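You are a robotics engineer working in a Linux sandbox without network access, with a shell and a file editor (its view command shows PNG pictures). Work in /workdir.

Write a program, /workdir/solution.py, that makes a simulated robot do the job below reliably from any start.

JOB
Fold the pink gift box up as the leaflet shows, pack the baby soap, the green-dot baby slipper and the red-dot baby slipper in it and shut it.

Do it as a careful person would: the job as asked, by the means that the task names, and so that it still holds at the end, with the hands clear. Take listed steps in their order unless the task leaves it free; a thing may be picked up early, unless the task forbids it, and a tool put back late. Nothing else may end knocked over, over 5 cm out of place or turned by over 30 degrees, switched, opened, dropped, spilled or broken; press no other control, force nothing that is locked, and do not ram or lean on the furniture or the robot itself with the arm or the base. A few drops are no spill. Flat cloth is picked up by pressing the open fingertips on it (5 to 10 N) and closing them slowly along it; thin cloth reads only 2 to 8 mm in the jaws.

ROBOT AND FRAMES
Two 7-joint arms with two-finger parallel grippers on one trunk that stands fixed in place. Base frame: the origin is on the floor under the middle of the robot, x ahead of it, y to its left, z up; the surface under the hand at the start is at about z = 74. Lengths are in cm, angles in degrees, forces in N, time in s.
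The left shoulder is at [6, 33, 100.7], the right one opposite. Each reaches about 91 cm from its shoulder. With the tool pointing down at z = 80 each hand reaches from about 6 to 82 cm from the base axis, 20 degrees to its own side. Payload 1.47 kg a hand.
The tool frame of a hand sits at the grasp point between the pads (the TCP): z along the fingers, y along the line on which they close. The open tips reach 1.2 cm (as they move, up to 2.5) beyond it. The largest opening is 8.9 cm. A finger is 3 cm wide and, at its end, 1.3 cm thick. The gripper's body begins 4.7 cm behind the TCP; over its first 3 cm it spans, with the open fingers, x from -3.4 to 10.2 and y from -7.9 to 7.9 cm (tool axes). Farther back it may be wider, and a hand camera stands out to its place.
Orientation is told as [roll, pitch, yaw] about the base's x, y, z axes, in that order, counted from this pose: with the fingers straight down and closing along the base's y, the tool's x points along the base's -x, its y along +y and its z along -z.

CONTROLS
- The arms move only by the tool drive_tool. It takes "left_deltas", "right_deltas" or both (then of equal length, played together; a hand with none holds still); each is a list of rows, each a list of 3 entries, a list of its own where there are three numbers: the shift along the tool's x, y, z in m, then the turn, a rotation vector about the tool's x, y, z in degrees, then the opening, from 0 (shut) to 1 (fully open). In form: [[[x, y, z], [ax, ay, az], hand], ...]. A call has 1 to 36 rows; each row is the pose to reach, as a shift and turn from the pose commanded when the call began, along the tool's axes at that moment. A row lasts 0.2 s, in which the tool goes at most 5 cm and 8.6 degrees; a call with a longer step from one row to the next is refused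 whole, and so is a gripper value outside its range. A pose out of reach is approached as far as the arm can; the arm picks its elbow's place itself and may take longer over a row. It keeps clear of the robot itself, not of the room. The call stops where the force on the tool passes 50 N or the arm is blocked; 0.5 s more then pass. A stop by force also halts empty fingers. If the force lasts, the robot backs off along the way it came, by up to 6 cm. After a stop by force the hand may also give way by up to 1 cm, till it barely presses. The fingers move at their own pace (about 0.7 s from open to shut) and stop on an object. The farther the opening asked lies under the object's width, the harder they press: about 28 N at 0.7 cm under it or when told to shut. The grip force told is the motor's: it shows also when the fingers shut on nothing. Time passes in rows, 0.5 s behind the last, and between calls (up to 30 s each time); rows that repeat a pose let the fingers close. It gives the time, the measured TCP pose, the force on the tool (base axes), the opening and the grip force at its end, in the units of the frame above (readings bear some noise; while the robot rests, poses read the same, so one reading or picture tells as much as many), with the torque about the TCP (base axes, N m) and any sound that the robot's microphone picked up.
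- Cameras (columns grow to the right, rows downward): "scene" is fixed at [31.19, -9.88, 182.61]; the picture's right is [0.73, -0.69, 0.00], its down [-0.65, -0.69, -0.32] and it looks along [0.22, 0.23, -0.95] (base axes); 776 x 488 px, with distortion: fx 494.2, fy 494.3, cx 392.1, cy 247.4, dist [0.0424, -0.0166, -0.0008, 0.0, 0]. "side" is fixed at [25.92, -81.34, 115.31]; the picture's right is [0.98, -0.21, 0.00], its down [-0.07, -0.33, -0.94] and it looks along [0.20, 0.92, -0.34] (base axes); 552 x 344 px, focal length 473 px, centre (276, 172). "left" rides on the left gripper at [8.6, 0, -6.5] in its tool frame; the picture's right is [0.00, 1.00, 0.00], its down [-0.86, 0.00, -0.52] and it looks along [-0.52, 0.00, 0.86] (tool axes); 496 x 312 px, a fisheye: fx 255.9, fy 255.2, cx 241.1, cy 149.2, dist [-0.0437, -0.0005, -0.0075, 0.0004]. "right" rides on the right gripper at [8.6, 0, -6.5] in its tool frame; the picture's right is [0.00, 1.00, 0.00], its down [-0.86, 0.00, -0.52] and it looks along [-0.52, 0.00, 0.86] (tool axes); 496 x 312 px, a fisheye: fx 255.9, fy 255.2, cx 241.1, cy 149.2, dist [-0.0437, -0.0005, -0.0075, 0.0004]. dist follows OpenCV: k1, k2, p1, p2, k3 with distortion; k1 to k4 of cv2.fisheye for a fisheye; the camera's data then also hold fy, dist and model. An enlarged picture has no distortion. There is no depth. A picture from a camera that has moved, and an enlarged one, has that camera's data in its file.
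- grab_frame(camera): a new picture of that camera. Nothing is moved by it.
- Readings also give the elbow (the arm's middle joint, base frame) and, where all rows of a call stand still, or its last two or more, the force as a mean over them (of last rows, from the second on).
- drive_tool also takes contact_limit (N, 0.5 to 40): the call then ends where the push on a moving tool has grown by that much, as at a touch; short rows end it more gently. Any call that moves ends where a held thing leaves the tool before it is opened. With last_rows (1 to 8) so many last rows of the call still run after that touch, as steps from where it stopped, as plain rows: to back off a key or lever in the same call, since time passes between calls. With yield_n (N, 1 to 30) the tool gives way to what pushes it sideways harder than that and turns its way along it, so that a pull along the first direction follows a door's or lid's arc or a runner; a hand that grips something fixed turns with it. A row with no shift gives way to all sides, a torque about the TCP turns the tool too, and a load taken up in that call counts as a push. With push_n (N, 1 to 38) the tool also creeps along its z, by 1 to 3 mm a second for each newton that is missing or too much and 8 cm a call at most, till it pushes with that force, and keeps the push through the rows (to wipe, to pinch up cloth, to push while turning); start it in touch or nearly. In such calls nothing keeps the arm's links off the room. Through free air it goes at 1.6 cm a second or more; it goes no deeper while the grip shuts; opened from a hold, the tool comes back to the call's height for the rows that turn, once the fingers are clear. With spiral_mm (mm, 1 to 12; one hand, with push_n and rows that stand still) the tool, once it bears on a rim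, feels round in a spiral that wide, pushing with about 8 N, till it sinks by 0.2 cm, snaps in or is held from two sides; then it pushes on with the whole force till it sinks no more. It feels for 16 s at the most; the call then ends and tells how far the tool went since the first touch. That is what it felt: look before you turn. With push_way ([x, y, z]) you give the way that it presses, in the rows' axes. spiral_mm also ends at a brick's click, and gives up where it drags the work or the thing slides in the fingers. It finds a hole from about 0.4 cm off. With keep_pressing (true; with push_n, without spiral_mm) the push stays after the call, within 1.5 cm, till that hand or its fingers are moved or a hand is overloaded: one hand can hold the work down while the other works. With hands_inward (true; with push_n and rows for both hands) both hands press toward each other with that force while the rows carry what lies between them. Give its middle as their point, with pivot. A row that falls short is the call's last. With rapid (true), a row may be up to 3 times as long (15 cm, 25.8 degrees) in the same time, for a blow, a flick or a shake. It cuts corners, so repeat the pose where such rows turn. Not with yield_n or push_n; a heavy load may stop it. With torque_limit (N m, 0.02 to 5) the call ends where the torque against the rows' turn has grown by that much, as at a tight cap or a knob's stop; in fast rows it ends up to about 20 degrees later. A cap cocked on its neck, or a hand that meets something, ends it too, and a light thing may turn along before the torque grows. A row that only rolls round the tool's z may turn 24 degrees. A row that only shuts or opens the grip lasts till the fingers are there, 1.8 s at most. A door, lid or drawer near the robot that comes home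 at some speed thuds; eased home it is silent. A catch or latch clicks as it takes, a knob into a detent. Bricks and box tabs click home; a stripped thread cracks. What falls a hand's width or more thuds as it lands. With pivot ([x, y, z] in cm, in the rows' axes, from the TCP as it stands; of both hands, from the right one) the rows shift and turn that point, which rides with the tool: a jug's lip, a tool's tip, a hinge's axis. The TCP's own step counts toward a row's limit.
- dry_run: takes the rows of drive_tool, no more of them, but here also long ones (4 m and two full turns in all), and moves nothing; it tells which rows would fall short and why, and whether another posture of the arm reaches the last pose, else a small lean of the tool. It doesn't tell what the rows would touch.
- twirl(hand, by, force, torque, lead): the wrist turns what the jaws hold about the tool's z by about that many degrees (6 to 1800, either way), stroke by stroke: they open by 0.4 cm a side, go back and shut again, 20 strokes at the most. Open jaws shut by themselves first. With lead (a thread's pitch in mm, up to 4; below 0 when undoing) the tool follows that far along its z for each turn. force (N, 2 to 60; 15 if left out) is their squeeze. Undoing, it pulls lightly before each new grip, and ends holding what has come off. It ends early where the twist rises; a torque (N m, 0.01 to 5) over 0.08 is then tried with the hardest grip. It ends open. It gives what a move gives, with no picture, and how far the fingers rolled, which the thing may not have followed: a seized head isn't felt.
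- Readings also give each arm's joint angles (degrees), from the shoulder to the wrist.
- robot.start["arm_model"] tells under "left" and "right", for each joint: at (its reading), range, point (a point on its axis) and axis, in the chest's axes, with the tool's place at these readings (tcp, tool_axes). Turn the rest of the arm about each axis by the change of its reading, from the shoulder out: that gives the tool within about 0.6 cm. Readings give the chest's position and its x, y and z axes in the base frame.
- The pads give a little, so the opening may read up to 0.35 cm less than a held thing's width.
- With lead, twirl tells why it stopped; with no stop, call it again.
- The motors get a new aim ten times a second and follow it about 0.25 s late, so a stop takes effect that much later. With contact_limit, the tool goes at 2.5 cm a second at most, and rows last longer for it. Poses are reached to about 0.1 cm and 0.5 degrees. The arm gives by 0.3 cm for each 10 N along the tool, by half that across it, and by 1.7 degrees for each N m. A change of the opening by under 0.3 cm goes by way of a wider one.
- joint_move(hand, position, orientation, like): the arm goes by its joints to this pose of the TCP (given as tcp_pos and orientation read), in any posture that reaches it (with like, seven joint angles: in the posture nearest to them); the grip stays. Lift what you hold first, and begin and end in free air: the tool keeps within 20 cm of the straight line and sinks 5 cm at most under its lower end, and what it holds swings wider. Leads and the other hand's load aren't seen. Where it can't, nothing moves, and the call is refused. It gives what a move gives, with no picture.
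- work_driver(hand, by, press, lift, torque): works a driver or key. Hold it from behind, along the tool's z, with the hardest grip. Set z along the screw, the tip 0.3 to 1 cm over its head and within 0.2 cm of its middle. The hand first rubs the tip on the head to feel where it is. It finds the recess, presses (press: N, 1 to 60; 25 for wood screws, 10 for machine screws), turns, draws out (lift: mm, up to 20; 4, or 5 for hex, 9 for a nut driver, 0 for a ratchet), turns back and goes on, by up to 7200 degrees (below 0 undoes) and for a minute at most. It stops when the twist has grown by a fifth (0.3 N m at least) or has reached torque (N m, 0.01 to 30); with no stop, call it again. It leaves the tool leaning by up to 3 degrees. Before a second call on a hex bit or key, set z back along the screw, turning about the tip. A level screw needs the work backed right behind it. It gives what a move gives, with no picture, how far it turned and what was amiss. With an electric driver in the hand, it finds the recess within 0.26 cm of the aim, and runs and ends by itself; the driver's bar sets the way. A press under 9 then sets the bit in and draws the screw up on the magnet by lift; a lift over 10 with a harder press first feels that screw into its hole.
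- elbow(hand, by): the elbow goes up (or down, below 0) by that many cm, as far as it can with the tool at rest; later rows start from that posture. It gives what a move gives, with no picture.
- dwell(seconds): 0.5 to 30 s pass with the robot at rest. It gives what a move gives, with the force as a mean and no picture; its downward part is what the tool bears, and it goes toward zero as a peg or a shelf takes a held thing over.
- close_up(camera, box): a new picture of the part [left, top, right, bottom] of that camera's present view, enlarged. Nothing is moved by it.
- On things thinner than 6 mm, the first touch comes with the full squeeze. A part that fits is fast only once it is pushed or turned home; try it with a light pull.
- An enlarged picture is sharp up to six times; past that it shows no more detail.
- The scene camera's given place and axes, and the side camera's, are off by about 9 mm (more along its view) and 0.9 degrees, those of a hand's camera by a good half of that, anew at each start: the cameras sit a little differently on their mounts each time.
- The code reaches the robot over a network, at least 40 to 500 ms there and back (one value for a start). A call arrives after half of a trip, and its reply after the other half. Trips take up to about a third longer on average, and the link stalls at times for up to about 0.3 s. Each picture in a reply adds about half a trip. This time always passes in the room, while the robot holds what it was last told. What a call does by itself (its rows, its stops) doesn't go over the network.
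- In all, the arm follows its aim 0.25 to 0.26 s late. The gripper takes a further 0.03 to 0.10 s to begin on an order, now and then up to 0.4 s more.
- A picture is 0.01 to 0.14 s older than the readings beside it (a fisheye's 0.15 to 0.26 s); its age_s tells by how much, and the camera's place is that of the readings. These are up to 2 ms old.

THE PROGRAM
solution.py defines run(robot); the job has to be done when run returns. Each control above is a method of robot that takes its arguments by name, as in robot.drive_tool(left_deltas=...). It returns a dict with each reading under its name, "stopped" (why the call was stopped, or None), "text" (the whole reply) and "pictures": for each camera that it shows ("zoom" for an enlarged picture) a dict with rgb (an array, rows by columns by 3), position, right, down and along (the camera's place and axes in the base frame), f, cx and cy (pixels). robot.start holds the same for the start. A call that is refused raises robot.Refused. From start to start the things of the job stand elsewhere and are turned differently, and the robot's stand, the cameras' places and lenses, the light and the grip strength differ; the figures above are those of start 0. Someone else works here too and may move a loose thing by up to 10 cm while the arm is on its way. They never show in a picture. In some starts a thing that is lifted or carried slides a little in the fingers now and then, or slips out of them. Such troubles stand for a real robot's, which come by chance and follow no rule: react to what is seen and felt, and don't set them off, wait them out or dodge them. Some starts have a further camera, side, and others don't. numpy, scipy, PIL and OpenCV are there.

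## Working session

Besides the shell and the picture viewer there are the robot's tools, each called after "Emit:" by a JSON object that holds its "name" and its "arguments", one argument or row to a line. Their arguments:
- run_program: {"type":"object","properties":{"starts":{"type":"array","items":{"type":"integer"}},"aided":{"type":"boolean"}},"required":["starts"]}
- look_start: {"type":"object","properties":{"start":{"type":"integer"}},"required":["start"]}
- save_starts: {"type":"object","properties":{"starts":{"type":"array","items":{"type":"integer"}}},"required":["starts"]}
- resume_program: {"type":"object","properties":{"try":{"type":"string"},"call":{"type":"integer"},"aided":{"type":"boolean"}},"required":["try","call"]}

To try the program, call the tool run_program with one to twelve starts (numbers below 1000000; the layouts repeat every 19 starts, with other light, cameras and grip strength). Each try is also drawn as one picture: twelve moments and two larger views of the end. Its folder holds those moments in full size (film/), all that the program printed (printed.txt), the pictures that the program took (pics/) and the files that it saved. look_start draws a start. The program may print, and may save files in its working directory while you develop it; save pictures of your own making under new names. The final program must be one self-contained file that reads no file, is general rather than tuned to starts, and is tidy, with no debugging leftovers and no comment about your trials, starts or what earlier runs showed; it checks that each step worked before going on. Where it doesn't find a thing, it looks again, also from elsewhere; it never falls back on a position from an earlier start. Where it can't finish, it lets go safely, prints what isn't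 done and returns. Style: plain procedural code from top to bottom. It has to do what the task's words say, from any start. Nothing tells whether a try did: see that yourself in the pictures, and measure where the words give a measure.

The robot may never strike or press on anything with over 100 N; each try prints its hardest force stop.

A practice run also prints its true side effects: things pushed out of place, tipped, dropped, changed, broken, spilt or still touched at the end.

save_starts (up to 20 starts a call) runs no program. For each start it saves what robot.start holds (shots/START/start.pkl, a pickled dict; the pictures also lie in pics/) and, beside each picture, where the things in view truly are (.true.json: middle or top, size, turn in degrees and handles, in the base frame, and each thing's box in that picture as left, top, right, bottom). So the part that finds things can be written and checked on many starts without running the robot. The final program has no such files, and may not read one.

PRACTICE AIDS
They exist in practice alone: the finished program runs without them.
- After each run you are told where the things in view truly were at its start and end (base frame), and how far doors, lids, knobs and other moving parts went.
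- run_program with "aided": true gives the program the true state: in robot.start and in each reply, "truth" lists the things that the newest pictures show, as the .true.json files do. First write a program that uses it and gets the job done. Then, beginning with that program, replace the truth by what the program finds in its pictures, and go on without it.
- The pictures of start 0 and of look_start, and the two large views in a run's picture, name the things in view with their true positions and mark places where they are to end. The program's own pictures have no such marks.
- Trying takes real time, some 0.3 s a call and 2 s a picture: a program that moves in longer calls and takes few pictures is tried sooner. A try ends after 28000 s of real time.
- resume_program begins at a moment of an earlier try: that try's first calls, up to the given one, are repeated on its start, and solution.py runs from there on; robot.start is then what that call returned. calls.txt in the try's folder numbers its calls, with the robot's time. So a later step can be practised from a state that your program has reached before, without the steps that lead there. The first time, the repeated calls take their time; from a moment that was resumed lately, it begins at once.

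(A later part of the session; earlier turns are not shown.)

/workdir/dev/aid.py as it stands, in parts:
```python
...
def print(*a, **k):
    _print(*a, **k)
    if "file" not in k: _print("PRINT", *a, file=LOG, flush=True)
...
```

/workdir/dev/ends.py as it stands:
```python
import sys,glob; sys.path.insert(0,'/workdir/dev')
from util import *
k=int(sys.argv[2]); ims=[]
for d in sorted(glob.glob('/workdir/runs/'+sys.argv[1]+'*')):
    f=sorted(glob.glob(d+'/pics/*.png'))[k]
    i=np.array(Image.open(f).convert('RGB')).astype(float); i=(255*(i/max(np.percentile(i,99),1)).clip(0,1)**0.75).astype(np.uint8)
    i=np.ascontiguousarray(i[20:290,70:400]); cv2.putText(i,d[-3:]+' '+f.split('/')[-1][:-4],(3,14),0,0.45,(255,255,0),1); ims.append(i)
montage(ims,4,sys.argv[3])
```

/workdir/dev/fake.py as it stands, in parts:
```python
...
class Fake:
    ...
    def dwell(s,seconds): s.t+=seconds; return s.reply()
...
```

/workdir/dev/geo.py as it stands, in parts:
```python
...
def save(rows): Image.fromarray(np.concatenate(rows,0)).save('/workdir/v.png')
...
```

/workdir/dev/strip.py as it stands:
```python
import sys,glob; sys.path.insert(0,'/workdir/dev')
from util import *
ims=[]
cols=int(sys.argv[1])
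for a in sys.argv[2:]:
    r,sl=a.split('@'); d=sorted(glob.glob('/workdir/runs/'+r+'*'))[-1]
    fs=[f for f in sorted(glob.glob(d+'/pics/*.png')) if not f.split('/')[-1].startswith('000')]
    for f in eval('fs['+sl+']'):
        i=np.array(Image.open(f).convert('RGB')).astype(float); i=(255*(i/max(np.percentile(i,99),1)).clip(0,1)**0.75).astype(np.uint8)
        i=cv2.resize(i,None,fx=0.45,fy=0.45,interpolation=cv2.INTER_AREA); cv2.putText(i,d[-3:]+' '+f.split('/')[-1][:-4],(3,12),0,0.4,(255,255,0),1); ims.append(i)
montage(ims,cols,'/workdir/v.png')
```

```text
truly, at the end (base frame, cm): pink gift box middle [47.4, 3.5, 74.1], turned -87.0 degrees; baby soap middle [47.4, 3.7, 75.5], turned -177.0 degrees; pink gift box inside top [47.8, 3.5, 74.3], turned -87.0 degrees; green-dot baby slipper middle [47.5, 9.3, 75.9], turned 93.0 degrees; red-dot baby slipper middle [48.0, -1.9, 75.9], turned 94.0 degrees; pink gift box left wall top middle [46.9, 14.0, 80.3], turned to 89.8 degrees (shut 90.0, open 0.0); pink gift box left outer wall middle [46.9, 14.3, 77.2], turned to 89.5 degrees (shut 90.0, open 0.0); pink gift box left front ear middle [43.5, 13.8, 77.1], turned to 89.5 degrees (shut 90.0, open 0.0); pink gift box left lid wing middle [47.0, 13.2, 77.8], turned to 89.0 degrees (shut 90.0, open 0.0); pink gift box left inner wall middle [46.9, 13.6, 77.3], turned to 89.5 degrees (shut 90.0, open 0.0); pink gift box right wall top middle [47.9, -7.0, 80.2], turned to 94.9 degrees (shut 90.0, open 0.0); pink gift box left back ear middle [50.3, 14.2, 77.0], turned to 89.6 degrees (shut 90.0, open 0.0); pink gift box right outer wall middle [47.9, -7.3, 77.2], turned to 89.6 degrees (shut 90.0, open 0.0); pink gift box right front ear middle [44.4, -7.2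, 77.1], turned to 89.5 degrees (shut 90.0, open 0.0); pink gift box right lid wing middle [47.9, -6.3, 77.8], turned to 87.9 degrees (shut 90.0, open 0.0); pink gift box right inner wall middle [47.9, -6.7, 77.2], turned to 85.4 degrees (shut 90.0, open 0.0)
truly, parts that move: pink gift box lid turns from 90 (shut) to 0 (open) degrees: -0 at the start, -0.2 to 91 on the way, 90.9 at the end; pink gift box back wall turns from 90 (shut) to 0 (open) degrees: -0 at the start, -0 to 146.8 on the way, 91.3 at the end; pink gift box left lid wing turns from 90 (shut) to 0 (open) degrees: 0 at the start, -0.8 to 149.8 on the way, 89 at the end; pink gift box tuck flap turns from 90 (shut) to 0 (open) degrees: -0 at the start, -0 to 113.4 on the way, 88.6 at the end; pink gift box left back ear turns from 90 (shut) to 0 (open) degrees: 0 at the start, -25.2 to 139.2 on the way, 89.6 at the end; pink gift box right lid wing turns from 90 (shut) to 0 (open) degrees: 0 at the start, -0.2 to 140.7 on the way, 87.9 at the end; pink gift box right back ear turns from 90 (shut) to 0 (open) degrees: 0 at the start, -25.2 to 141.3 on the way, 89.5 at the end; pink gift box front wall turns from 90 (shut) to 0 (open) degrees: 0 at the start, -3.5 to 142.1 on the way, 89.1 at the end
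The box is folded, packed and shut.

start 218: the program ran to its end; ended at 866 s after 370 calls; force stops 0; side effects: none; picture: runs/092_start218/film.png
truly, at the start (base frame, cm): pink gift box middle [49.2, -2.0, 74.1], turned -102.0 degrees; baby soap middle [65.6, 28.2, 75.2], turned 22.0 degrees; pink gift box inside top [49.6, -2.1, 74.3], turned -102.0 degrees; green-dot baby slipper middle [44.9, 38.7, 75.6], turned 13.0 degrees; red-dot baby slipper middle [36.9, -28.9, 75.6], turned 81.0 degrees; pink gift box left inner wall middle [53.4, 18.2, 74.1], turned to 0.0 degrees (shut 90.0, open 0.0); pink gift box left wall top middle [52.7, 14.9, 74.1], turned to 0.0 degrees (shut 90.0, open 0.0); pink gift box left front ear middle [43.0, 12.8, 74.1], turned to -0.0 degrees (shut 90.0, open 0.0); pink gift box left outer wall middle [52.0, 11.6, 74.1], turned to 0.0 degrees (shut 90.0, open 0.0); pink gift box right wall top middle [45.7, -18.9, 74.1], turned to 0.0 degrees (shut 90.0, open 0.0); pink gift box right outer wall middle [46.4, -15.6, 74.1], turned to 0.0 degrees (shut 90.0, open 0.0); pink gift box right inner wall middle [45.0, -22.2, 74.1], turned to 0.0 degrees (shut 90.0, open 0.0); pink gift box right front ear middle [37.6, -13.1, 74.1], turned to -0.0 degrees (shut 90.0, open 0.0); pink gift box left back ear middle [60.8, 9.1, 74.1], turned to 0.0 degrees (shut 90.0, open 0.0); pink gift box right back ear middle [55.4, -16.8, 74.1], turned to 0.0 degrees (shut 90.0, open 0.0); pink gift box front wall middle [40.2, -0.1, 74.1], turned to 0.0 degrees (shut 90.0, open 0.0)
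truly, at the end (base frame, cm): pink gift box middle [48.4, 4.2, 74.1], turned -88.0 degrees; baby soap middle [48.1, 4.0, 75.5], turned -178.0 degrees; pink gift box inside top [48.8, 4.2, 74.3], turned -88.0 degrees; green-dot baby slipper middle [48.5, 9.7, 75.9], turned -89.0 degrees; red-dot baby slipper middle [48.8, -1.8, 75.9], turned -89.0 degrees; pink gift box left wall top middle [48.1, 14.7, 80.3], turned to 88.5 degrees (shut 90.0, open 0.0); pink gift box right wall top middle [48.6, -6.4, 80.2], turned to 92.4 degrees (shut 90.0, open 0.0); pink gift box left outer wall middle [48.1, 15.0, 77.2], turned to 89.5 degrees (shut 90.0, open 0.0); pink gift box left front ear middle [44.6, 14.6, 77.1], turned to 89.5 degrees (shut 90.0, open 0.0); pink gift box left lid wing middle [48.1, 13.9, 77.8], turned to 89.0 degrees (shut 90.0, open 0.0); pink gift box left inner wall middle [48.1, 14.3, 77.3], turned to 90.8 degrees (shut 90.0, open 0.0); pink gift box right front ear middle [45.2, -6.4, 77.1], turned to 89.5 degrees (shut 90.0, open 0.0); pink gift box right outer wall middle [48.6, -6.7, 77.2], turned to 89.6 degrees (shut 90.0, open 0.0); pink gift box right lid wing middle [48.6, -5.6, 77.8], turned to 89.0 degrees (shut 90.0, open 0.0); pink gift box left back ear middle [51.4, 14.7, 77.0], turned to 89.6 degrees (shut 90.0, open 0.0); pink gift box right inner wall middle [48.6, -6.0, 77.2], turned to 86.9 degrees (shut 90.0, open 0.0)
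truly, parts that move: pink gift box left inner wall turns from 90 (shut) to 0 (open) degrees: 0 at the start, 0 to 109.3 on the way, 90.8 at the end; pink gift box left wall top turns from 90 (shut) to 0 (open) degrees: 0 at the start, -0.2 to 98.8 on the way, 88.5 at the end; pink gift box left front ear turns from 90 (shut) to 0 (open) degrees: -0 at the start, -16.5 to 142 on the way, 89.5 at the end; pink gift box left outer wall turns from 90 (shut) to 0 (open) degrees: 0 at the start, -0.4 to 90.4 on the way, 89.5 at the end; pink gift box right wall top turns from 90 (shut) to 0 (open) degrees: 0 at the start, -1.1 to 98.9 on the way, 92.4 at the end; pink gift box right outer wall turns from 90 (shut) to 0 (open) degrees: 0 at the start, -0.6 to 90.4 on the way, 89.6 at the end; pink gift box right inner wall turns from 90 (shut) to 0 (open) degrees: 0 at the start, -1.2 to 109.5 on the way, 86.9 at the end; pink gift box right front ear turns from 90 (shut) to 0 (open) degrees: -0 at the start, -16.5 to 144.7 on the way, 89.5 at the end
The box is folded, packed and shut.

start 219: the program ran to its end; ended at 856 s after 390 calls; force stops 0; side effects: none; picture: runs/092_start219/film.png
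truly, at the start (base frame, cm): pink gift box middle [45.3, 6.1, 74.1], turned -95.0 degrees; baby soap middle [54.7, 40.9, 75.2], turned -145.0 degrees; pink gift box inside top [45.7, 6.1, 74.3], turned -95.0 degrees; green-dot baby slipper middle [39.3, 36.2, 75.6], turned -107.0 degrees; red-dot baby slipper middle [48.7, -22.9, 75.6], turned -85.0 degrees; pink gift box right outer wall middle [44.0, -7.7, 74.1], turned to 0.0 degrees (shut 90.0, open 0.0); pink gift box right wall top middle [43.7, -11.1, 74.1], turned to 0.0 degrees (shut 90.0, open 0.0); pink gift box right back ear middle [53.1, -7.9, 74.1], turned to 0.0 degrees (shut 90.0, open 0.0); pink gift box right inner wall middle [43.4, -14.4, 74.1], turned to 0.0 degrees (shut 90.0, open 0.0); pink gift box left inner wall middle [47.1, 26.6, 74.1], turned to 0.0 degrees (shut 90.0, open 0.0); pink gift box right front ear middle [35.1, -6.3, 74.1], turned to -0.0 degrees (shut 90.0, open 0.0); pink gift box left wall top middle [46.8, 23.3, 74.1], turned to 0.0 degrees (shut 90.0, open 0.0); pink gift box back wall middle [54.5, 5.3, 74.1], turned to -0.0 degrees (shut 90.0, open 0.0); pink gift box left outer wall middle [46.5, 20.0, 74.1], turned to 0.0 degrees (shut 90.0, open 0.0); pink gift box right lid wing middle [62.5, -7.5, 74.1], turned to 0.0 degrees (shut 90.0, open 0.0); pink gift box front wall middle [36.2, 6.9, 74.1], turned to 0.0 degrees (shut 90.0, open 0.0)
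truly, at the end (base frame, cm): pink gift box middle [48.1, 10.9, 74.1], turned -88.0 degrees; baby soap middle [48.2, 10.9, 75.5], turned 1.0 degrees; pink gift box inside top [48.5, 10.9, 74.3], turned -88.0 degrees; green-dot baby slipper middle [48.3, 16.4, 75.9], turned 92.0 degrees; red-dot baby slipper middle [48.6, 5.3, 75.9], turned 92.0 degrees; pink gift box left wall top middle [47.8, 21.4, 80.2], turned to 91.7 degrees (shut 90.0, open 0.0); pink gift box right wall top middle [48.4, 0.4, 80.3], turned to 87.5 degrees (shut 90.0, open 0.0); pink gift box left outer wall middle [47.8, 21.7, 77.2], turned to 89.6 degrees (shut 90.0, open 0.0); pink gift box left front ear middle [44.4, 21.3, 77.1], turned to 89.5 degrees (shut 90.0, open 0.0); pink gift box left lid wing middle [47.9, 20.6, 77.8], turned to 89.0 degrees (shut 90.0, open 0.0); pink gift box left inner wall middle [47.8, 21.0, 77.2], turned to 87.6 degrees (shut 90.0, open 0.0); pink gift box right front ear middle [45.0, 0.3, 77.1], turned to 89.5 degrees (shut 90.0, open 0.0); pink gift box right outer wall middle [48.4, 0.0, 77.2], turned to 89.6 degrees (shut 90.0, open 0.0); pink gift box left back ear middle [51.2, 21.5, 77.0], turned to 89.6 degrees (shut 90.0, open 0.0); pink gift box right lid wing middle [48.4, 1.1, 77.8], turned to 89.0 degrees (shut 90.0, open 0.0); pink gift box right inner wall middle [48.4, 0.7, 77.3], turned to 91.8 degrees (shut 90.0, open 0.0)
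truly, parts that move: pink gift box right outer wall turns from 90 (shut) to 0 (open) degrees: 0 at the start, 0 to 90.4 on the way, 89.6 at the end; pink gift box right wall top turns from 90 (shut) to 0 (open) degrees: 0 at the start, -0.1 to 96.8 on the way, 87.5 at the end; pink gift box right back ear turns from 90 (shut) to 0 (open) degrees: 0 at the start, -26.8 to 139.1 on the way, 89.6 at the end; pink gift box right inner wall turns from 90 (shut) to 0 (open) degrees: 0 at the start, 0 to 109.2 on the way, 91.8 at the end; pink gift box left inner wall turns from 90 (shut) to 0 (open) degrees: 0 at the start, -1.4 to 108.2 on the way, 87.6 at the end; pink gift box right front ear turns from 90 (shut) to 0 (open) degrees: -0 at the start, -16.3 to 141.1 on the way, 89.5 at the end; pink gift box left wall top turns from 90 (shut) to 0 (open) degrees: 0 at the start, -1.4 to 99.2 on the way, 91.7 at the end; pink gift box back wall turns from 90 (shut) to 0 (open) degrees: -0 at the start, -0 to 147.3 on the way, 91.3 at the end
Trying again, as the baby soap is not under the hand.
The box is folded, packed and shut.

start 220: the program ran to its end; ended at 937 s after 457 calls; force stops 0; side effects: none; picture: runs/092_start220/film.png
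truly, at the start (base frame, cm): pink gift box middle [43.2, 9.0, 74.1], turned -98.0 degrees; baby soap middle [54.8, 37.0, 75.2], turned 115.0 degrees; pink gift box inside top [43.6, 9.0, 74.3], turned -98.0 degrees; green-dot baby slipper middle [35.1, 43.3, 75.6], turned 17.0 degrees; red-dot baby slipper middle [40.5, -25.1, 75.6], turned -81.0 degrees; pink gift box right back ear middle [50.3, -5.3, 74.1], turned to 0.0 degrees (shut 90.0, open 0.0); pink gift box right wall top middle [40.8, -8.1, 74.1], turned to 0.0 degrees (shut 90.0, open 0.0); pink gift box right outer wall middle [41.2, -4.7, 74.1], turned to 0.0 degrees (shut 90.0, open 0.0); pink gift box right inner wall middle [40.3, -11.4, 74.1], turned to 0.0 degrees (shut 90.0, open 0.0); pink gift box right lid wing middle [59.7, -5.4, 74.1], turned to 0.0 degrees (shut 90.0, open 0.0); pink gift box left inner wall middle [46.1, 29.5, 74.1], turned to 0.0 degrees (shut 90.0, open 0.0); pink gift box back wall middle [52.3, 7.8, 74.1], turned to -0.0 degrees (shut 90.0, open 0.0); pink gift box right front ear middle [32.4, -2.8, 74.1], turned to -0.0 degrees (shut 90.0, open 0.0); pink gift box lid middle [61.3, 6.5, 74.1], turned to -0.0 degrees (shut 90.0, open 0.0); pink gift box left wall top middle [45.6, 26.2, 74.1], turned to 0.0 degrees (shut 90.0, open 0.0); pink gift box left outer wall middle [45.1, 22.8, 74.1], turned to 0.0 degrees (shut 90.0, open 0.0)
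truly, at the end (base frame, cm): pink gift box middle [48.4, 11.0, 74.1], turned -86.0 degrees; baby soap middle [48.3, 10.7, 75.5], turned -176.0 degrees; pink gift box inside top [48.8, 11.0, 74.3], turned -86.0 degrees; green-dot baby slipper middle [48.3, 16.6, 75.9], turned 93.0 degrees; red-dot baby slipper middle [49.1, 5.6, 75.9], turned 93.0 degrees; pink gift box left wall top middle [47.6, 21.5, 80.2], turned to 93.2 degrees (shut 90.0, open 0.0); pink gift box right wall top middle [49.1, 0.5, 80.2], turned to 94.9 degrees (shut 90.0, open 0.0); pink gift box left outer wall middle [47.6, 21.8, 77.2], turned to 89.6 degrees (shut 90.0, open 0.0); pink gift box left front ear middle [44.2, 21.2, 77.1], turned to 89.5 degrees (shut 90.0, open 0.0); pink gift box left lid wing middle [47.7, 20.7, 77.8], turned to 89.0 degrees (shut 90.0, open 0.0); pink gift box left inner wall middle [47.6, 21.1, 77.2], turned to 86.2 degrees (shut 90.0, open 0.0); pink gift box right front ear middle [45.7, 0.3, 77.1], turned to 89.5 degrees (shut 90.0, open 0.0); pink gift box left back ear middle [50.9, 21.7, 77.0], turned to 89.6 degrees (shut 90.0, open 0.0); pink gift box right outer wall middle [49.1, 0.2, 77.2], turned to 89.6 degrees (shut 90.0, open 0.0); pink gift box right lid wing middle [49.1, 1.2, 77.8], turned to 87.9 degrees (shut 90.0, open 0.0); pink gift box right inner wall middle [49.1, 0.8, 77.2], turned to 85.5 degrees (shut 90.0, open 0.0)
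truly, parts that move: pink gift box right back ear turns from 90 (shut) to 0 (open) degrees: 0 at the start, -25.4 to 142.2 on the way, 89.6 at the end; pink gift box right wall top turns from 90 (shut) to 0 (open) degrees: 0 at the start, -0.4 to 98.4 on the way, 94.9 at the end; pink gift box right outer wall turns from 90 (shut) to 0 (open) degrees: 0 at the start, -2 to 90.4 on the way, 89.6 at the end; pink gift box right inner wall turns from 90 (shut) to 0 (open) degrees: 0 at the start, -0.2 to 109.4 on the way, 85.5 at the end; pink gift box right lid wing turns from 90 (shut) to 0 (open) degrees: 0 at the start, -0.1 to 139.8 on the way, 87.9 at the end; pink gift box left inner wall turns from 90 (shut) to 0 (open) degrees: 0 at the start, 0 to 108.5 on the way, 86.2 at the end; pink gift box back wall turns from 90 (shut) to 0 (open) degrees: -0 at the start, -0 to 146.9 on the way, 91.3 at the end; pink gift box right front ear turns from 90 (shut) to 0 (open) degrees: -0 at the start, -19.7 to 141.5 on the way, 89.5 at the end
Trying again, as the left hand was stopped: stopped in row 5 (left hand): the held thing left the tool; the commanded pose is now the measured one.
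Trying again, as the left hand was stopped: stopped in row 5 (left hand): the held thing left the tool; the commanded pose is now the measured one.
The box is folded, packed and shut.

start 221: the program ran to its end; ended at 883 s after 423 calls; force stops 0; side effects: none; picture: runs/092_start221/film.png
truly, at the start (base frame, cm): pink gift box middle [37.9, -3.2, 74.1], turned -63.0 degrees; baby soap middle [33.5, 28.5, 75.2], turned -159.0 degrees; pink gift box inside top [38.2, -3.1, 74.3], turned -63.0 degrees; green-dot baby slipper middle [47.7, 29.6, 75.6], turned -46.0 degrees; red-dot baby slipper middle [35.4, -33.5, 75.6], turned -86.0 degrees; pink gift box right inner wall middle [47.3, -21.6, 74.1], turned to 0.0 degrees (shut 90.0, open 0.0); pink gift box right back ear middle [52.0, -10.9, 74.1], turned to 0.0 degrees (shut 90.0, open 0.0); pink gift box right wall top middle [45.8, -18.6, 74.1], turned to 0.0 degrees (shut 90.0, open 0.0); pink gift box right outer wall middle [44.2, -15.6, 74.1], turned to 0.0 degrees (shut 90.0, open 0.0); pink gift box right lid wing middle [59.7, -5.5, 74.1], turned to 0.0 degrees (shut 90.0, open 0.0); pink gift box left back ear middle [39.9, 12.7, 74.1], turned to 0.0 degrees (shut 90.0, open 0.0); pink gift box left lid wing middle [48.8, 15.8, 74.1], turned to 0.0 degrees (shut 90.0, open 0.0); pink gift box right front ear middle [35.8, -19.1, 74.1], turned to -0.0 degrees (shut 90.0, open 0.0); pink gift box left wall top middle [30.0, 12.2, 74.1], turned to 0.0 degrees (shut 90.0, open 0.0); pink gift box left outer wall middle [31.5, 9.1, 74.1], turned to 0.0 degrees (shut 90.0, open 0.0); pink gift box left inner wall middle [28.5, 15.1, 74.1], turned to 0.0 degrees (shut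 90.0, open 0.0)
truly, at the end (base frame, cm): pink gift box middle [47.9, 1.7, 74.1], turned -87.0 degrees; baby soap middle [47.8, 1.6, 75.5], turned 2.0 degrees; pink gift box inside top [48.3, 1.7, 74.3], turned -87.0 degrees; green-dot baby slipper middle [48.0, 7.5, 75.9], turned 91.0 degrees; red-dot baby slipper middle [48.5, -3.9, 75.9], turned 93.0 degrees; pink gift box left wall top middle [47.5, 12.2, 80.2], turned to 91.9 degrees (shut 90.0, open 0.0); pink gift box right wall top middle [48.4, -8.8, 80.3], turned to 89.0 degrees (shut 90.0, open 0.0); pink gift box left outer wall middle [47.4, 12.5, 77.2], turned to 89.6 degrees (shut 90.0, open 0.0); pink gift box left front ear middle [44.0, 12.0, 77.1], turned to 89.5 degrees (shut 90.0, open 0.0); pink gift box left lid wing middle [47.5, 11.4, 77.8], turned to 89.0 degrees (shut 90.0, open 0.0); pink gift box left inner wall middle [47.5, 11.8, 77.2], turned to 87.4 degrees (shut 90.0, open 0.0); pink gift box left back ear middle [50.8, 12.3, 77.0], turned to 89.6 degrees (shut 90.0, open 0.0); pink gift box right front ear middle [44.9, -9.0, 77.1], turned to 89.5 degrees (shut 90.0, open 0.0); pink gift box right outer wall middle [48.4, -9.2, 77.2], turned to 89.5 degrees (shut 90.0, open 0.0); pink gift box right lid wing middle [48.3, -8.1, 77.8], turned to 89.0 degrees (shut 90.0, open 0.0); pink gift box right inner wall middle [48.4, -8.5, 77.3], turned to 90.3 degrees (shut 90.0, open 0.0)
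truly, parts that move: pink gift box right inner wall turns from 90 (shut) to 0 (open) degrees: 0 at the start, 0 to 109.7 on the way, 90.3 at the end; pink gift box right back ear turns from 90 (shut) to 0 (open) degrees: 0 at the start, -25.7 to 140.7 on the way, 89.5 at the end; pink gift box right wall top turns from 90 (shut) to 0 (open) degrees: 0 at the start, -0.2 to 98.5 on the way, 89 at the end; pink gift box right outer wall turns from 90 (shut) to 0 (open) degrees: 0 at the start, -0.1 to 90.4 on the way, 89.5 at the end; pink gift box right lid wing turns from 90 (shut) to 0 (open) degrees: 0 at the start, -0.1 to 142.6 on the way, 89 at the end; pink gift box left back ear turns from 90 (shut) to 0 (open) degrees: 0 at the start, -25.7 to 140.1 on the way, 89.6 at the end; pink gift box left lid wing turns from 90 (shut) to 0 (open) degrees: 0 at the start, -0.5 to 146.3 on the way, 89 at the end; pink gift box right front ear turns from 90 (shut) to 0 (open) degrees: -0 at the start, -16.5 to 141.8 on the way, 89.5 at the end
Trying again, as the left hand was stopped: stopped in row 3 (left hand): the held thing left the tool; the commanded pose is now the measured one.
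The box is folded, packed and shut.

start 222: the program ran to its end; ended at 805 s after 379 calls; force stops 0; side effects: none; picture: runs/092_start222/film.png
truly, at the start (base frame, cm): pink gift box middle [40.6, -0.2, 74.1], turned -99.0 degrees; baby soap middle [59.0, 17.7, 75.2], turned 39.0 degrees; pink gift box inside top [41.0, -0.3, 74.3], turned -99.0 degrees; green-dot baby slipper middle [30.0, 30.4, 75.6], turned 163.0 degrees; red-dot baby slipper middle [44.6, -30.7, 75.6], turned 127.0 degrees; pink gift box left inner wall middle [43.7, 20.2, 74.1], turned to 0.0 degrees (shut 90.0, open 0.0); pink gift box left wall top middle [43.2, 16.9, 74.1], turned to 0.0 degrees (shut 90.0, open 0.0); pink gift box left outer wall middle [42.7, 13.5, 74.1], turned to 0.0 degrees (shut 90.0, open 0.0); pink gift box left back ear middle [51.6, 11.5, 74.1], turned to 0.0 degrees (shut 90.0, open 0.0); pink gift box left front ear middle [33.6, 14.3, 74.1], turned to -0.0 degrees (shut 90.0, open 0.0); pink gift box left lid wing middle [60.6, 8.8, 74.1], turned to 0.0 degrees (shut 90.0, open 0.0); pink gift box right wall top middle [37.9, -17.3, 74.1], turned to 0.0 degrees (shut 90.0, open 0.0); pink gift box right inner wall middle [37.4, -20.6, 74.1], turned to 0.0 degrees (shut 90.0, open 0.0); pink gift box right outer wall middle [38.5, -13.9, 74.1], turned to 0.0 degrees (shut 90.0, open 0.0); pink gift box right back ear middle [47.5, -14.7, 74.1], turned to 0.0 degrees (shut 90.0, open 0.0); pink gift box back wall middle [49.7, -1.6, 74.1], turned to -0.0 degrees (shut 90.0, open 0.0)
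truly, at the end (base frame, cm): pink gift box middle [47.4, 2.4, 74.1], turned -88.0 degrees; baby soap middle [47.5, 2.8, 75.5], turned 2.0 degrees; pink gift box inside top [47.8, 2.5, 74.3], turned -88.0 degrees; green-dot baby slipper middle [47.6, 8.3, 75.9], turned -88.0 degrees; red-dot baby slipper middle [47.9, -3.0, 75.9], turned -87.0 degrees; pink gift box left wall top middle [47.1, 13.0, 80.3], turned to 89.6 degrees (shut 90.0, open 0.0); pink gift box right wall top middle [47.8, -8.1, 80.3], turned to 88.7 degrees (shut 90.0, open 0.0); pink gift box left outer wall middle [47.1, 13.3, 77.2], turned to 89.5 degrees (shut 90.0, open 0.0); pink gift box left front ear middle [43.7, 12.8, 77.1], turned to 89.5 degrees (shut 90.0, open 0.0); pink gift box left lid wing middle [47.1, 12.2, 77.8], turned to 89.0 degrees (shut 90.0, open 0.0); pink gift box left inner wall middle [47.1, 12.6, 77.3], turned to 89.7 degrees (shut 90.0, open 0.0); pink gift box left back ear middle [50.4, 13.1, 77.0], turned to 89.6 degrees (shut 90.0, open 0.0); pink gift box right front ear middle [44.3, -8.2, 77.1], turned to 89.5 degrees (shut 90.0, open 0.0); pink gift box right outer wall middle [47.8, -8.4, 77.2], turned to 89.5 degrees (shut 90.0, open 0.0); pink gift box right lid wing middle [47.8, -7.3, 77.8], turned to 89.0 degrees (shut 90.0, open 0.0); pink gift box right inner wall middle [47.8, -7.7, 77.3], turned to 90.7 degrees (shut 90.0, open 0.0)
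truly, parts that move: pink gift box left inner wall turns from 90 (shut) to 0 (open) degrees: 0 at the start, 0 to 109.5 on the way, 89.7 at the end; pink gift box left wall top turns from 90 (shut) to 0 (open) degrees: 0 at the start, -0.2 to 95.7 on the way, 89.6 at the end; pink gift box left outer wall turns from 90 (shut) to 0 (open) degrees: 0 at the start, -0.4 to 90.4 on the way, 89.5 at the end; pink gift box left back ear turns from 90 (shut) to 0 (open) degrees: 0 at the start, -25.1 to 136.8 on the way, 89.6 at the end; pink gift box left front ear turns from 90 (shut) to 0 (open) degrees: -0 at the start, -15.3 to 141.5 on the way, 89.5 at the end; pink gift box left lid wing turns from 90 (shut) to 0 (open) degrees: 0 at the start, -0.9 to 146 on the way, 89 at the end; pink gift box right wall top turns from 90 (shut) to 0 (open) degrees: 0 at the start, -1.3 to 96.6 on the way, 88.7 at the end; pink gift box right inner wall turns from 90 (shut) to 0 (open) degrees: 0 at the start, -1.4 to 108.6 on the way, 90.7 at the end
The box is folded, packed and shut.

start 223: the program ran to its end; ended at 850 s after 370 calls; force stops 0; side effects: none; picture: runs/092_start223/film.png
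truly, at the start (base frame, cm): pink gift box middle [39.4, -2.3, 74.1], turned -71.0 degrees; baby soap middle [56.5, 31.5, 75.2], turned 170.0 degrees; pink gift box inside top [39.8, -2.1, 74.3], turned -71.0 degrees; green-dot baby slipper middle [44.3, 35.3, 75.6], turned 72.0 degrees; red-dot baby slipper middle [39.9, -29.5, 75.6], turned -112.0 degrees; pink gift box left back ear middle [43.6, 13.2, 74.1], turned to 0.0 degrees (shut 90.0, open 0.0); pink gift box left inner wall middle [32.6, 17.2, 74.1], turned to 0.0 degrees (shut 90.0, open 0.0); pink gift box left wall top middle [33.7, 14.0, 74.1], turned to 0.0 degrees (shut 90.0, open 0.0); pink gift box right outer wall middle [44.0, -15.4, 74.1], turned to 0.0 degrees (shut 90.0, open 0.0); pink gift box left outer wall middle [34.8, 10.9, 74.1], turned to 0.0 degrees (shut 90.0, open 0.0); pink gift box right wall top middle [45.2, -18.6, 74.1], turned to 0.0 degrees (shut 90.0, open 0.0); pink gift box left lid wing middle [52.8, 15.1, 74.1], turned to 0.0 degrees (shut 90.0, open 0.0); pink gift box right inner wall middle [46.3, -21.7, 74.1], turned to 0.0 degrees (shut 90.0, open 0.0); pink gift box right front ear middle [35.3, -17.8, 74.1], turned to -0.0 degrees (shut 90.0, open 0.0); pink gift box right back ear middle [52.4, -11.7, 74.1], turned to 0.0 degrees (shut 90.0, open 0.0); pink gift box front wall middle [30.8, -5.3, 74.1], turned to 0.0 degrees (shut 90.0, open 0.0)
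truly, at the end (base frame, cm): pink gift box middle [48.4, 2.1, 74.1], turned -89.0 degrees; baby soap middle [48.4, 2.2, 75.5], turned 1.0 degrees; pink gift box inside top [48.8, 2.1, 74.3], turned -89.0 degrees; green-dot baby slipper middle [48.6, 8.1, 75.9], turned -89.0 degrees; red-dot baby slipper middle [48.9, -3.5, 75.9], turned 91.0 degrees; pink gift box left wall top middle [48.2, 12.6, 80.2], turned to 91.8 degrees (shut 90.0, open 0.0); pink gift box right wall top middle [48.6, -8.4, 80.3], turned to 89.2 degrees (shut 90.0, open 0.0); pink gift box left outer wall middle [48.2, 13.0, 77.2], turned to 89.6 degrees (shut 90.0, open 0.0); pink gift box left front ear middle [44.7, 12.5, 77.1], turned to 89.5 degrees (shut 90.0, open 0.0); pink gift box left lid wing middle [48.2, 11.8, 77.8], turned to 89.0 degrees (shut 90.0, open 0.0); pink gift box left inner wall middle [48.2, 12.2, 77.2], turned to 87.5 degrees (shut 90.0, open 0.0); pink gift box left back ear middle [51.5, 12.7, 77.0], turned to 89.6 degrees (shut 90.0, open 0.0); pink gift box right outer wall middle [48.7, -8.7, 77.2], turned to 89.5 degrees (shut 90.0, open 0.0); pink gift box right front ear middle [45.2, -8.5, 77.1], turned to 89.5 degrees (shut 90.0, open 0.0); pink gift box right lid wing middle [48.6, -7.6, 77.8], turned to 89.0 degrees (shut 90.0, open 0.0); pink gift box right inner wall middle [48.6, -8.0, 77.3], turned to 90.1 degrees (shut 90.0, open 0.0)
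truly, parts that move: pink gift box left back ear turns from 90 (shut) to 0 (open) degrees: 0 at the start, -27.1 to 140.2 on the way, 89.6 at the end; pink gift box left inner wall turns from 90 (shut) to 0 (open) degrees: 0 at the start, 0 to 109.1 on the way, 87.5 at the end; pink gift box left wall top turns from 90 (shut) to 0 (open) degrees: 0 at the start, -0.2 to 98.6 on the way, 91.8 at the end; pink gift box right outer wall turns from 90 (shut) to 0 (open) degrees: 0 at the start, -0.1 to 90.4 on the way, 89.5 at the end; pink gift box left outer wall turns from 90 (shut) to 0 (open) degrees: 0 at the start, -0.5 to 90.4 on the way, 89.6 at the end; pink gift box right wall top turns from 90 (shut) to 0 (open) degrees: 0 at the start, 0 to 98.9 on the way, 89.2 at the end; pink gift box left lid wing turns from 90 (shut) to 0 (open) degrees: 0 at the start, -0.5 to 149.6 on the way, 89 at the end; pink gift box right inner wall turns from 90 (shut) to 0 (open) degrees: 0 at the start, 0 to 109.2 on the way, 90.1 at the end
The box is folded, packed and shut.
```

```bash
cd /workdir; python3 dev/ends.py 092 -1 /workdir/v.png; python3 dev/ends.py 092 -2 /workdir/v2.png; python3 - <<'EOF'
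from PIL import Image
a=Image.open('/workdir/v.png'); b=Image.open('/workdir/v2.png')
c=Image.new('RGB',(a.width,a.height*2)); c.paste(a,(0,0)); c.paste(b,(0,a.height)); c.resize((int(c.width*0.75),int(c.height*0.75)),Image.LANCZOS).save('/workdir/v.png')
EOF
for s in 214 215; do echo $s; awk '{printf "%s:%s%s ", $1,$2,substr($4,1,2)}' runs/092_start$s/calls.txt | tr ' ' '\n' | grep -v "dr$" | tr '\n' ' ' | cut -c1-1500; echo; done
```

```text
214
3:6.8jo 4:11.7jo 5:13.0dw 6:13.2gr 7:14.8dw 8:15.0gr 9:17.9jo 10:20.4jo 11:21.7dw 12:22.0gr 13:23.5dw 14:23.8gr 15:26.4jo 16:28.8jo 17:30.1dw 18:30.4gr 19:31.8dw 20:32.1gr 21:47.4jo 22:48.7dw 23:49.0gr 24:51.0jo 26:53.8dw 27:54.0gr 35:75.0jo 36:76.3dw 37:76.6gr 38:78.7jo 40:81.4dw 41:81.7gr 51:103.0jo 52:105.3jo 53:106.6dw 54:106.9gr 55:108.3dw 56:108.6gr 57:118.4jo 58:121.5jo 60:124.0dw 61:124.3gr 62:125.9dw 63:126.1gr 70:147.0jo 71:150.2jo 72:151.4dw 73:151.7gr 74:153.1dw 75:153.4gr 76:161.1jo 77:164.1jo 79:166.7dw 80:166.9gr 81:168.4dw 82:168.7gr 88:187.6jo 89:190.7jo 90:191.9dw 91:192.2gr 92:193.7dw 93:193.9gr 94:201.0jo 95:204.7jo 101:215.9dw 102:216.2gr 129:290.6dw 134:316.1dw 137:325.6jo 144:339.9jo 148:356.2dw 152:376.4dw 155:383.3jo 162:397.7jo 166:413.7dw 170:433.7dw 173:440.6jo 175:444.2jo 182:464.0dw 185:470.7jo 192:484.7jo 194:489.1jo 200:507.9dw 203:516.6jo 210:532.1jo 212:536.0jo 233:579.6jo 240:595.1jo 242:599.3jo 262:640.3jo 266:647.4jo 268:653.4jo 269:654.8jo 270:656.1dw 271:656.4gr 272:658.6jo 274:661.3dw 275:661.6gr 278:666.8jo 280:670.6dw 281:671.0gr 284:681.1jo 288:691.4jo 289:694.0jo 290:695.3dw 291:695.6gr 292:697.1dw 293:697.3gr 294:701.2jo 296:704.2jo 298:708.4jo 300:711.6jo 302:717.7jo 303:719.3jo 304:720.6dw 305:720.9gr 306:722.9jo 308:725.6dw 309:725.9gr 318:741.6dw 319:741.9gr 324:752.8dw 325:753.1gr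 328:761.7jo 330:765.8jo 331:767.2dw 332:767.5gr 333:769.8jo 335:772.5dw 336:772.8gr 345:792.3dw 346:792.6gr 351:803.3dw 352:803.6gr 355:812.1jo 357:

215
1:1.4el 4:8.5jo 5:12.6jo 6:14.0dw 7:14.4gr 8:16.0dw 9:16.4gr 10:19.4jo 11:21.9jo 12:23.3dw 13:23.7gr 14:25.3dw 15:25.6gr 16:28.4jo 17:30.9jo 18:32.3dw 19:32.7gr 20:34.3dw 21:34.6gr 22:51.6jo 23:53.0dw 24:53.4gr 25:55.5jo 27:58.4dw 28:58.8gr 36:79.6jo 37:81.0dw 38:81.4gr 39:83.7jo 41:86.6dw 42:87.0gr 50:108.5jo 51:109.9dw 52:110.3gr 53:112.5jo 55:115.3dw 56:115.7gr 66:137.9jo 67:140.4jo 68:141.8dw 69:142.2gr 70:143.8dw 71:144.1gr 72:153.4jo 73:156.7jo 75:159.4dw 76:159.8gr 77:161.3dw 78:161.7gr 85:189.1jo 86:192.3jo 87:193.7dw 88:194.1gr 89:195.7dw 90:196.1gr 91:204.0jo 92:207.8jo 99:221.1dw 100:221.4gr 128:300.1dw 133:325.9dw 136:336.2jo 144:352.8jo 148:369.3dw 152:389.7dw 155:396.8jo 162:411.6jo 166:428.0dw 170:448.3dw 173:455.4jo 175:459.0jo 181:477.8dw 184:484.7jo 191:499.3jo 193:503.8jo 200:524.1dw 203:531.5jo 210:547.3jo 212:551.3jo 232:599.0jo 239:614.8jo 241:619.2jo 259:660.1jo 263:667.6jo 265:673.8jo 266:676.9jo 267:678.2dw 268:678.6gr 269:681.0jo 271:684.0dw 272:684.3gr 281:704.6dw 282:705.0gr 287:716.1dw 288:716.5gr 291:725.4jo 293:729.7jo 294:731.0dw 295:731.4gr 296:733.9jo 298:736.7dw 299:737.1gr 308:757.0dw 309:757.4gr 314:768.0dw 315:768.3gr 318:777.0jo 320:783.6jo 321:787.1jo 322:788.5dw 323:788.9gr 324:791.4jo 326:794.3dw 327:794.7gr 336:815.8dw 337:816.1gr 342:827.6dw 343:828.0gr 346:836.7jo 353:861.4dw 356:868.6jo 360:882.7dw 363:890.5jo 370:905.1jo 374:920.7dw 377:927.1jo 381:934.7jo 384:945.8dw 385:946.1gr 388:954.9jo 399:986.2jo 401:989.2dw 402:989.6gr 
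```

View /workdir/v.png

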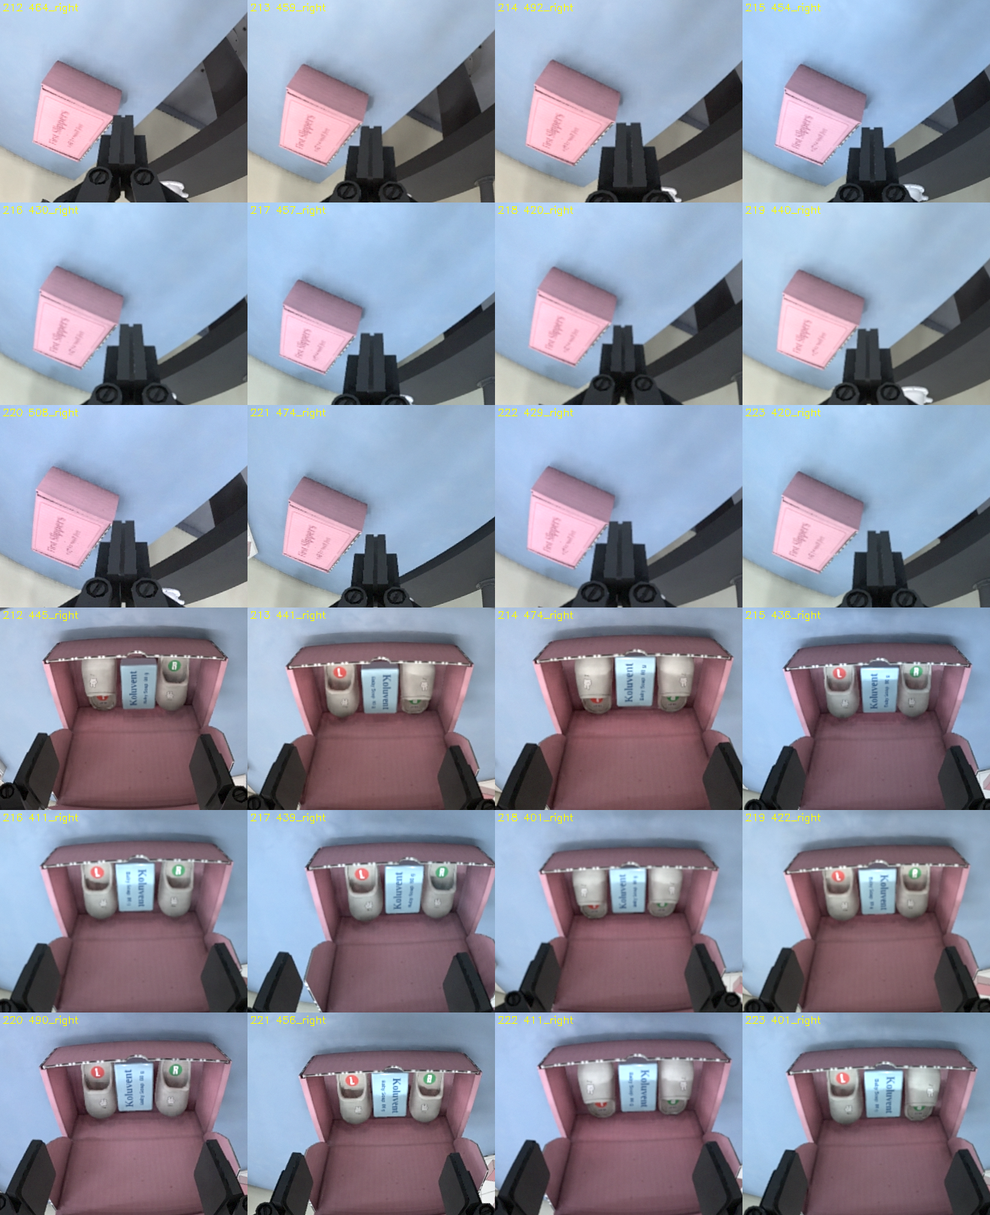

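View /workdir/runs/092_start214/film.png

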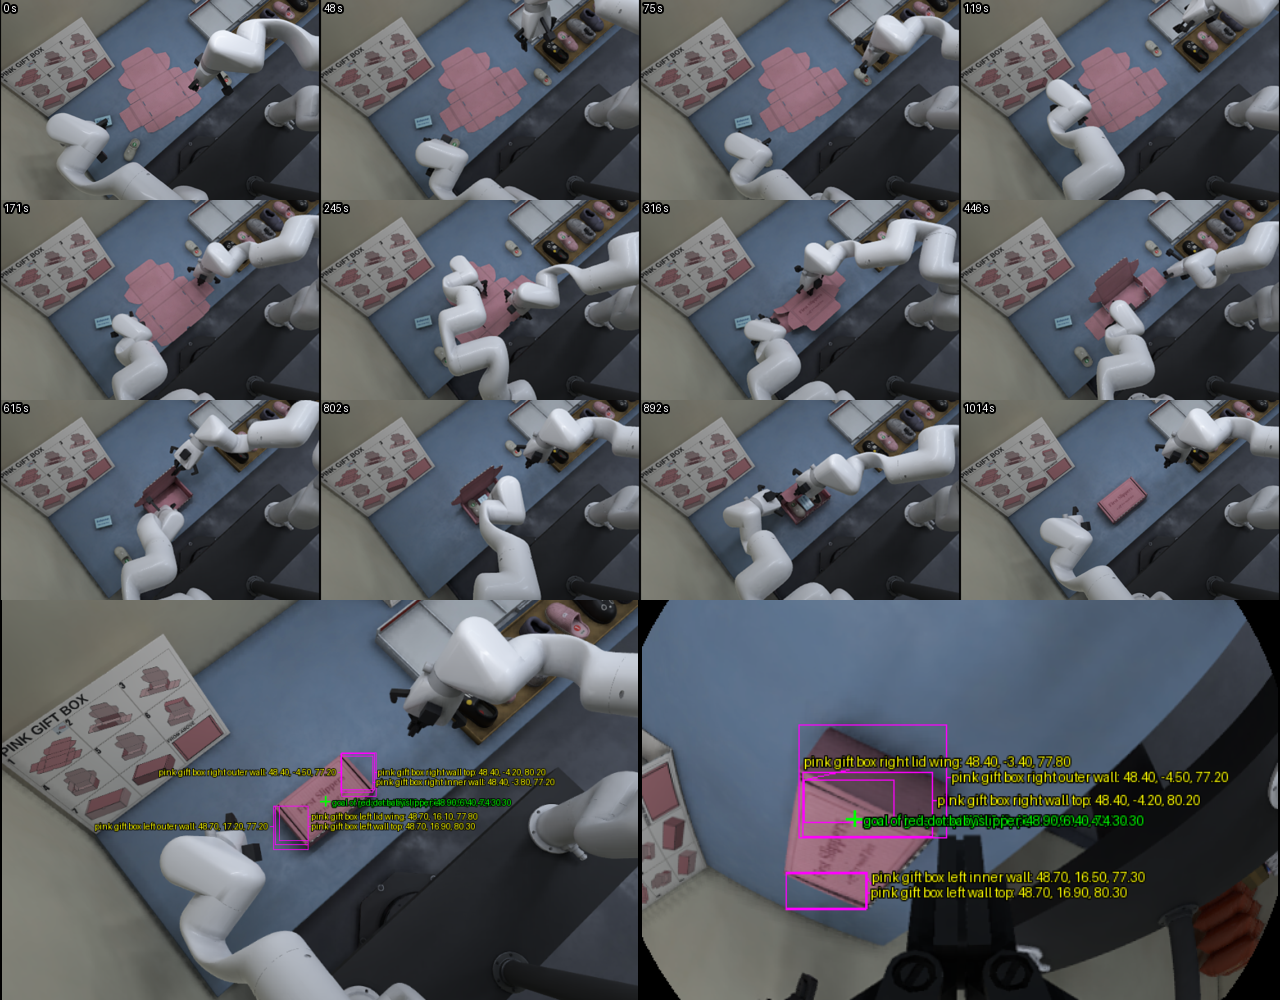

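```bash
cd /workdir; ls runs/092_start214/pics/*.png | xargs -n1 basename | sed 's/.png//' | tr '\n' ' '; sed -i 's/fx=0.45,fy=0.45/fx=SC,fy=SC/; s/^ims=\[\]/import os; ims=[]; SC=float(os.environ.get("SC",0.45))/' dev/strip.py; SC=0.6 python3 dev/strip.py 4 092_start214@10:21; sed -n 57,137p runs/092_start214/calls.txt | awk '{printf "%s:%s%s ", $1,$2,substr($4,1,2)}'; echo; sed -n 91,136p runs/092_start215/calls.txt | awk '{printf "%s:%s%s ", $1,$2,substr($4,1,2)}'
```

```text
000_left 000_right 000_scene 000_side 008_left 010_right 015_left 017_right 022_left 025_right 029_left 034_left 047_right 052_right 069_left 071_right 077_left 080_right 093_left 095_right 101_left 103_right 114_left 117_right 128_right 316_left 320_left 326_left 337_left 339_right 351_left 356_left 366_left 372_left 380_left 384_left 394_left 401_left 409_right 413_right 424_right 430_right 474_right 492_right 57:118.4jo 58:121.5jo 59:122.8dr 60:124.0dw 61:124.3gr 62:125.9dw 63:126.1gr 64:128.4dr 65:133.2dr 66:138.1dr 67:139.8dr 68:142.0dr 69:144.2dr 70:147.0jo 71:150.2jo 72:151.4dw 73:151.7gr 74:153.1dw 75:153.4gr 76:161.1jo 77:164.1jo 78:165.3dr 79:166.7dw 80:166.9gr 81:168.4dw 82:168.7gr 83:170.9dr 84:178.2dr 85:179.8dr 86:182.2dr 87:184.6dr 88:187.6jo 89:190.7jo 90:191.9dw 91:192.2gr 92:193.7dw 93:193.9gr 94:201.0jo 95:204.7jo 96:207.7dr 97:209.9dr 98:211.3dr 99:213.1dr 100:214.7dr 101:215.9dw 102:216.2gr 103:217.4dr 104:219.0dr 105:221.2dr 106:222.8dr 107:224.4dr 108:226.0dr 109:228.2dr 110:229.8dr 111:236.6dr 112:238.6dr 113:240.2dr 114:244.6dr 115:248.4dr 116:251.1dr 117:254.3dr 118:257.1dr 119:262.7dr 120:265.3dr 121:267.9dr 122:269.7dr 123:271.2dr 124:273.0dr 125:274.6dr 126:276.6dr 127:278.6dr 128:283.8dr 129:290.6dw 130:293.7dr 131:299.3dr 132:304.3dr 133:309.3dr 134:316.1dw 135:320.6dr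 136:322.8dr 137:325.6jo 
91:204.0jo 92:207.8jo 93:210.7dr 94:213.2dr 95:214.6dr 96:216.5dr 97:218.2dr 98:219.7dr 99:221.1dw 100:221.4gr 101:222.8dr 102:224.5dr 103:226.8dr 104:228.5dr 105:230.2dr 106:231.8dr 107:234.1dr 108:235.8dr 109:242.7dr 110:244.8dr 111:246.6dr 112:251.1dr 113:255.0dr 114:257.7dr 115:261.0dr 116:263.9dr 117:269.6dr 118:272.3dr 119:275.1dr 120:277.0dr 121:278.5dr 122:280.4dr 123:282.1dr 124:283.6dr 125:286.1dr 126:287.9dr 127:293.2dr 128:300.1dw 129:303.4dr 130:308.8dr 131:313.9dr 132:319.0dr 133:325.9dw 134:330.4dr 135:333.2dr 136:336.2jo 
```

View /workdir/v.png

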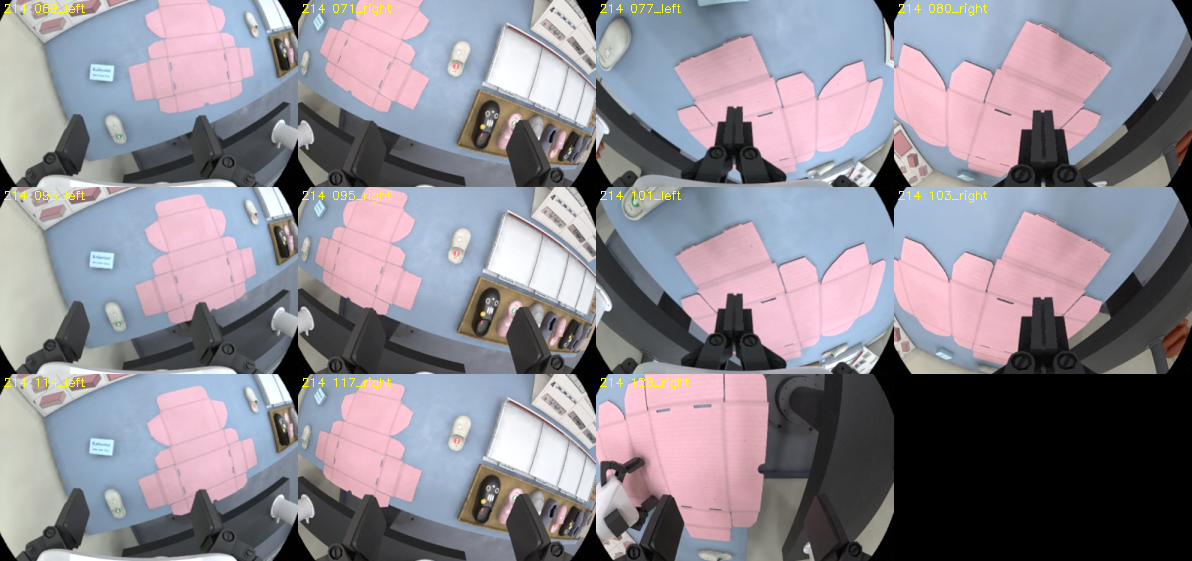

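```bash
cd /workdir; cp solution.py /workdir/solution_tested_092.py; cmp solution.py runs/092_start214/solution.py && cmp solution.py runs/091_start200/solution.py && echo same; sed -n 192,203p runs/092_start214/calls.txt | tr '\n' ';'; cat > solution.py <<'EOF'
def run(robot):
    r = robot.dwell(seconds=0.5)
    print({k: v for k, v in r.items() if "force" in k or "tcp" in k or "width" in k})
    for camera in ("left", "right", "side"):
        robot.grab_frame(camera=camera)
EOF
```

```text
same
192 484.7 s joint_move;193 486.1 s drive_tool;194 489.1 s joint_move;195 491.4 s drive_tool;196 493.5 s drive_tool;197 495.5 s drive_tool;198 497.6 s drive_tool;199 504.1 s drive_tool;200 507.9 s dwell;201 511.9 s drive_tool;202 513.9 s drive_tool;203 516.6 s joint_move;
```

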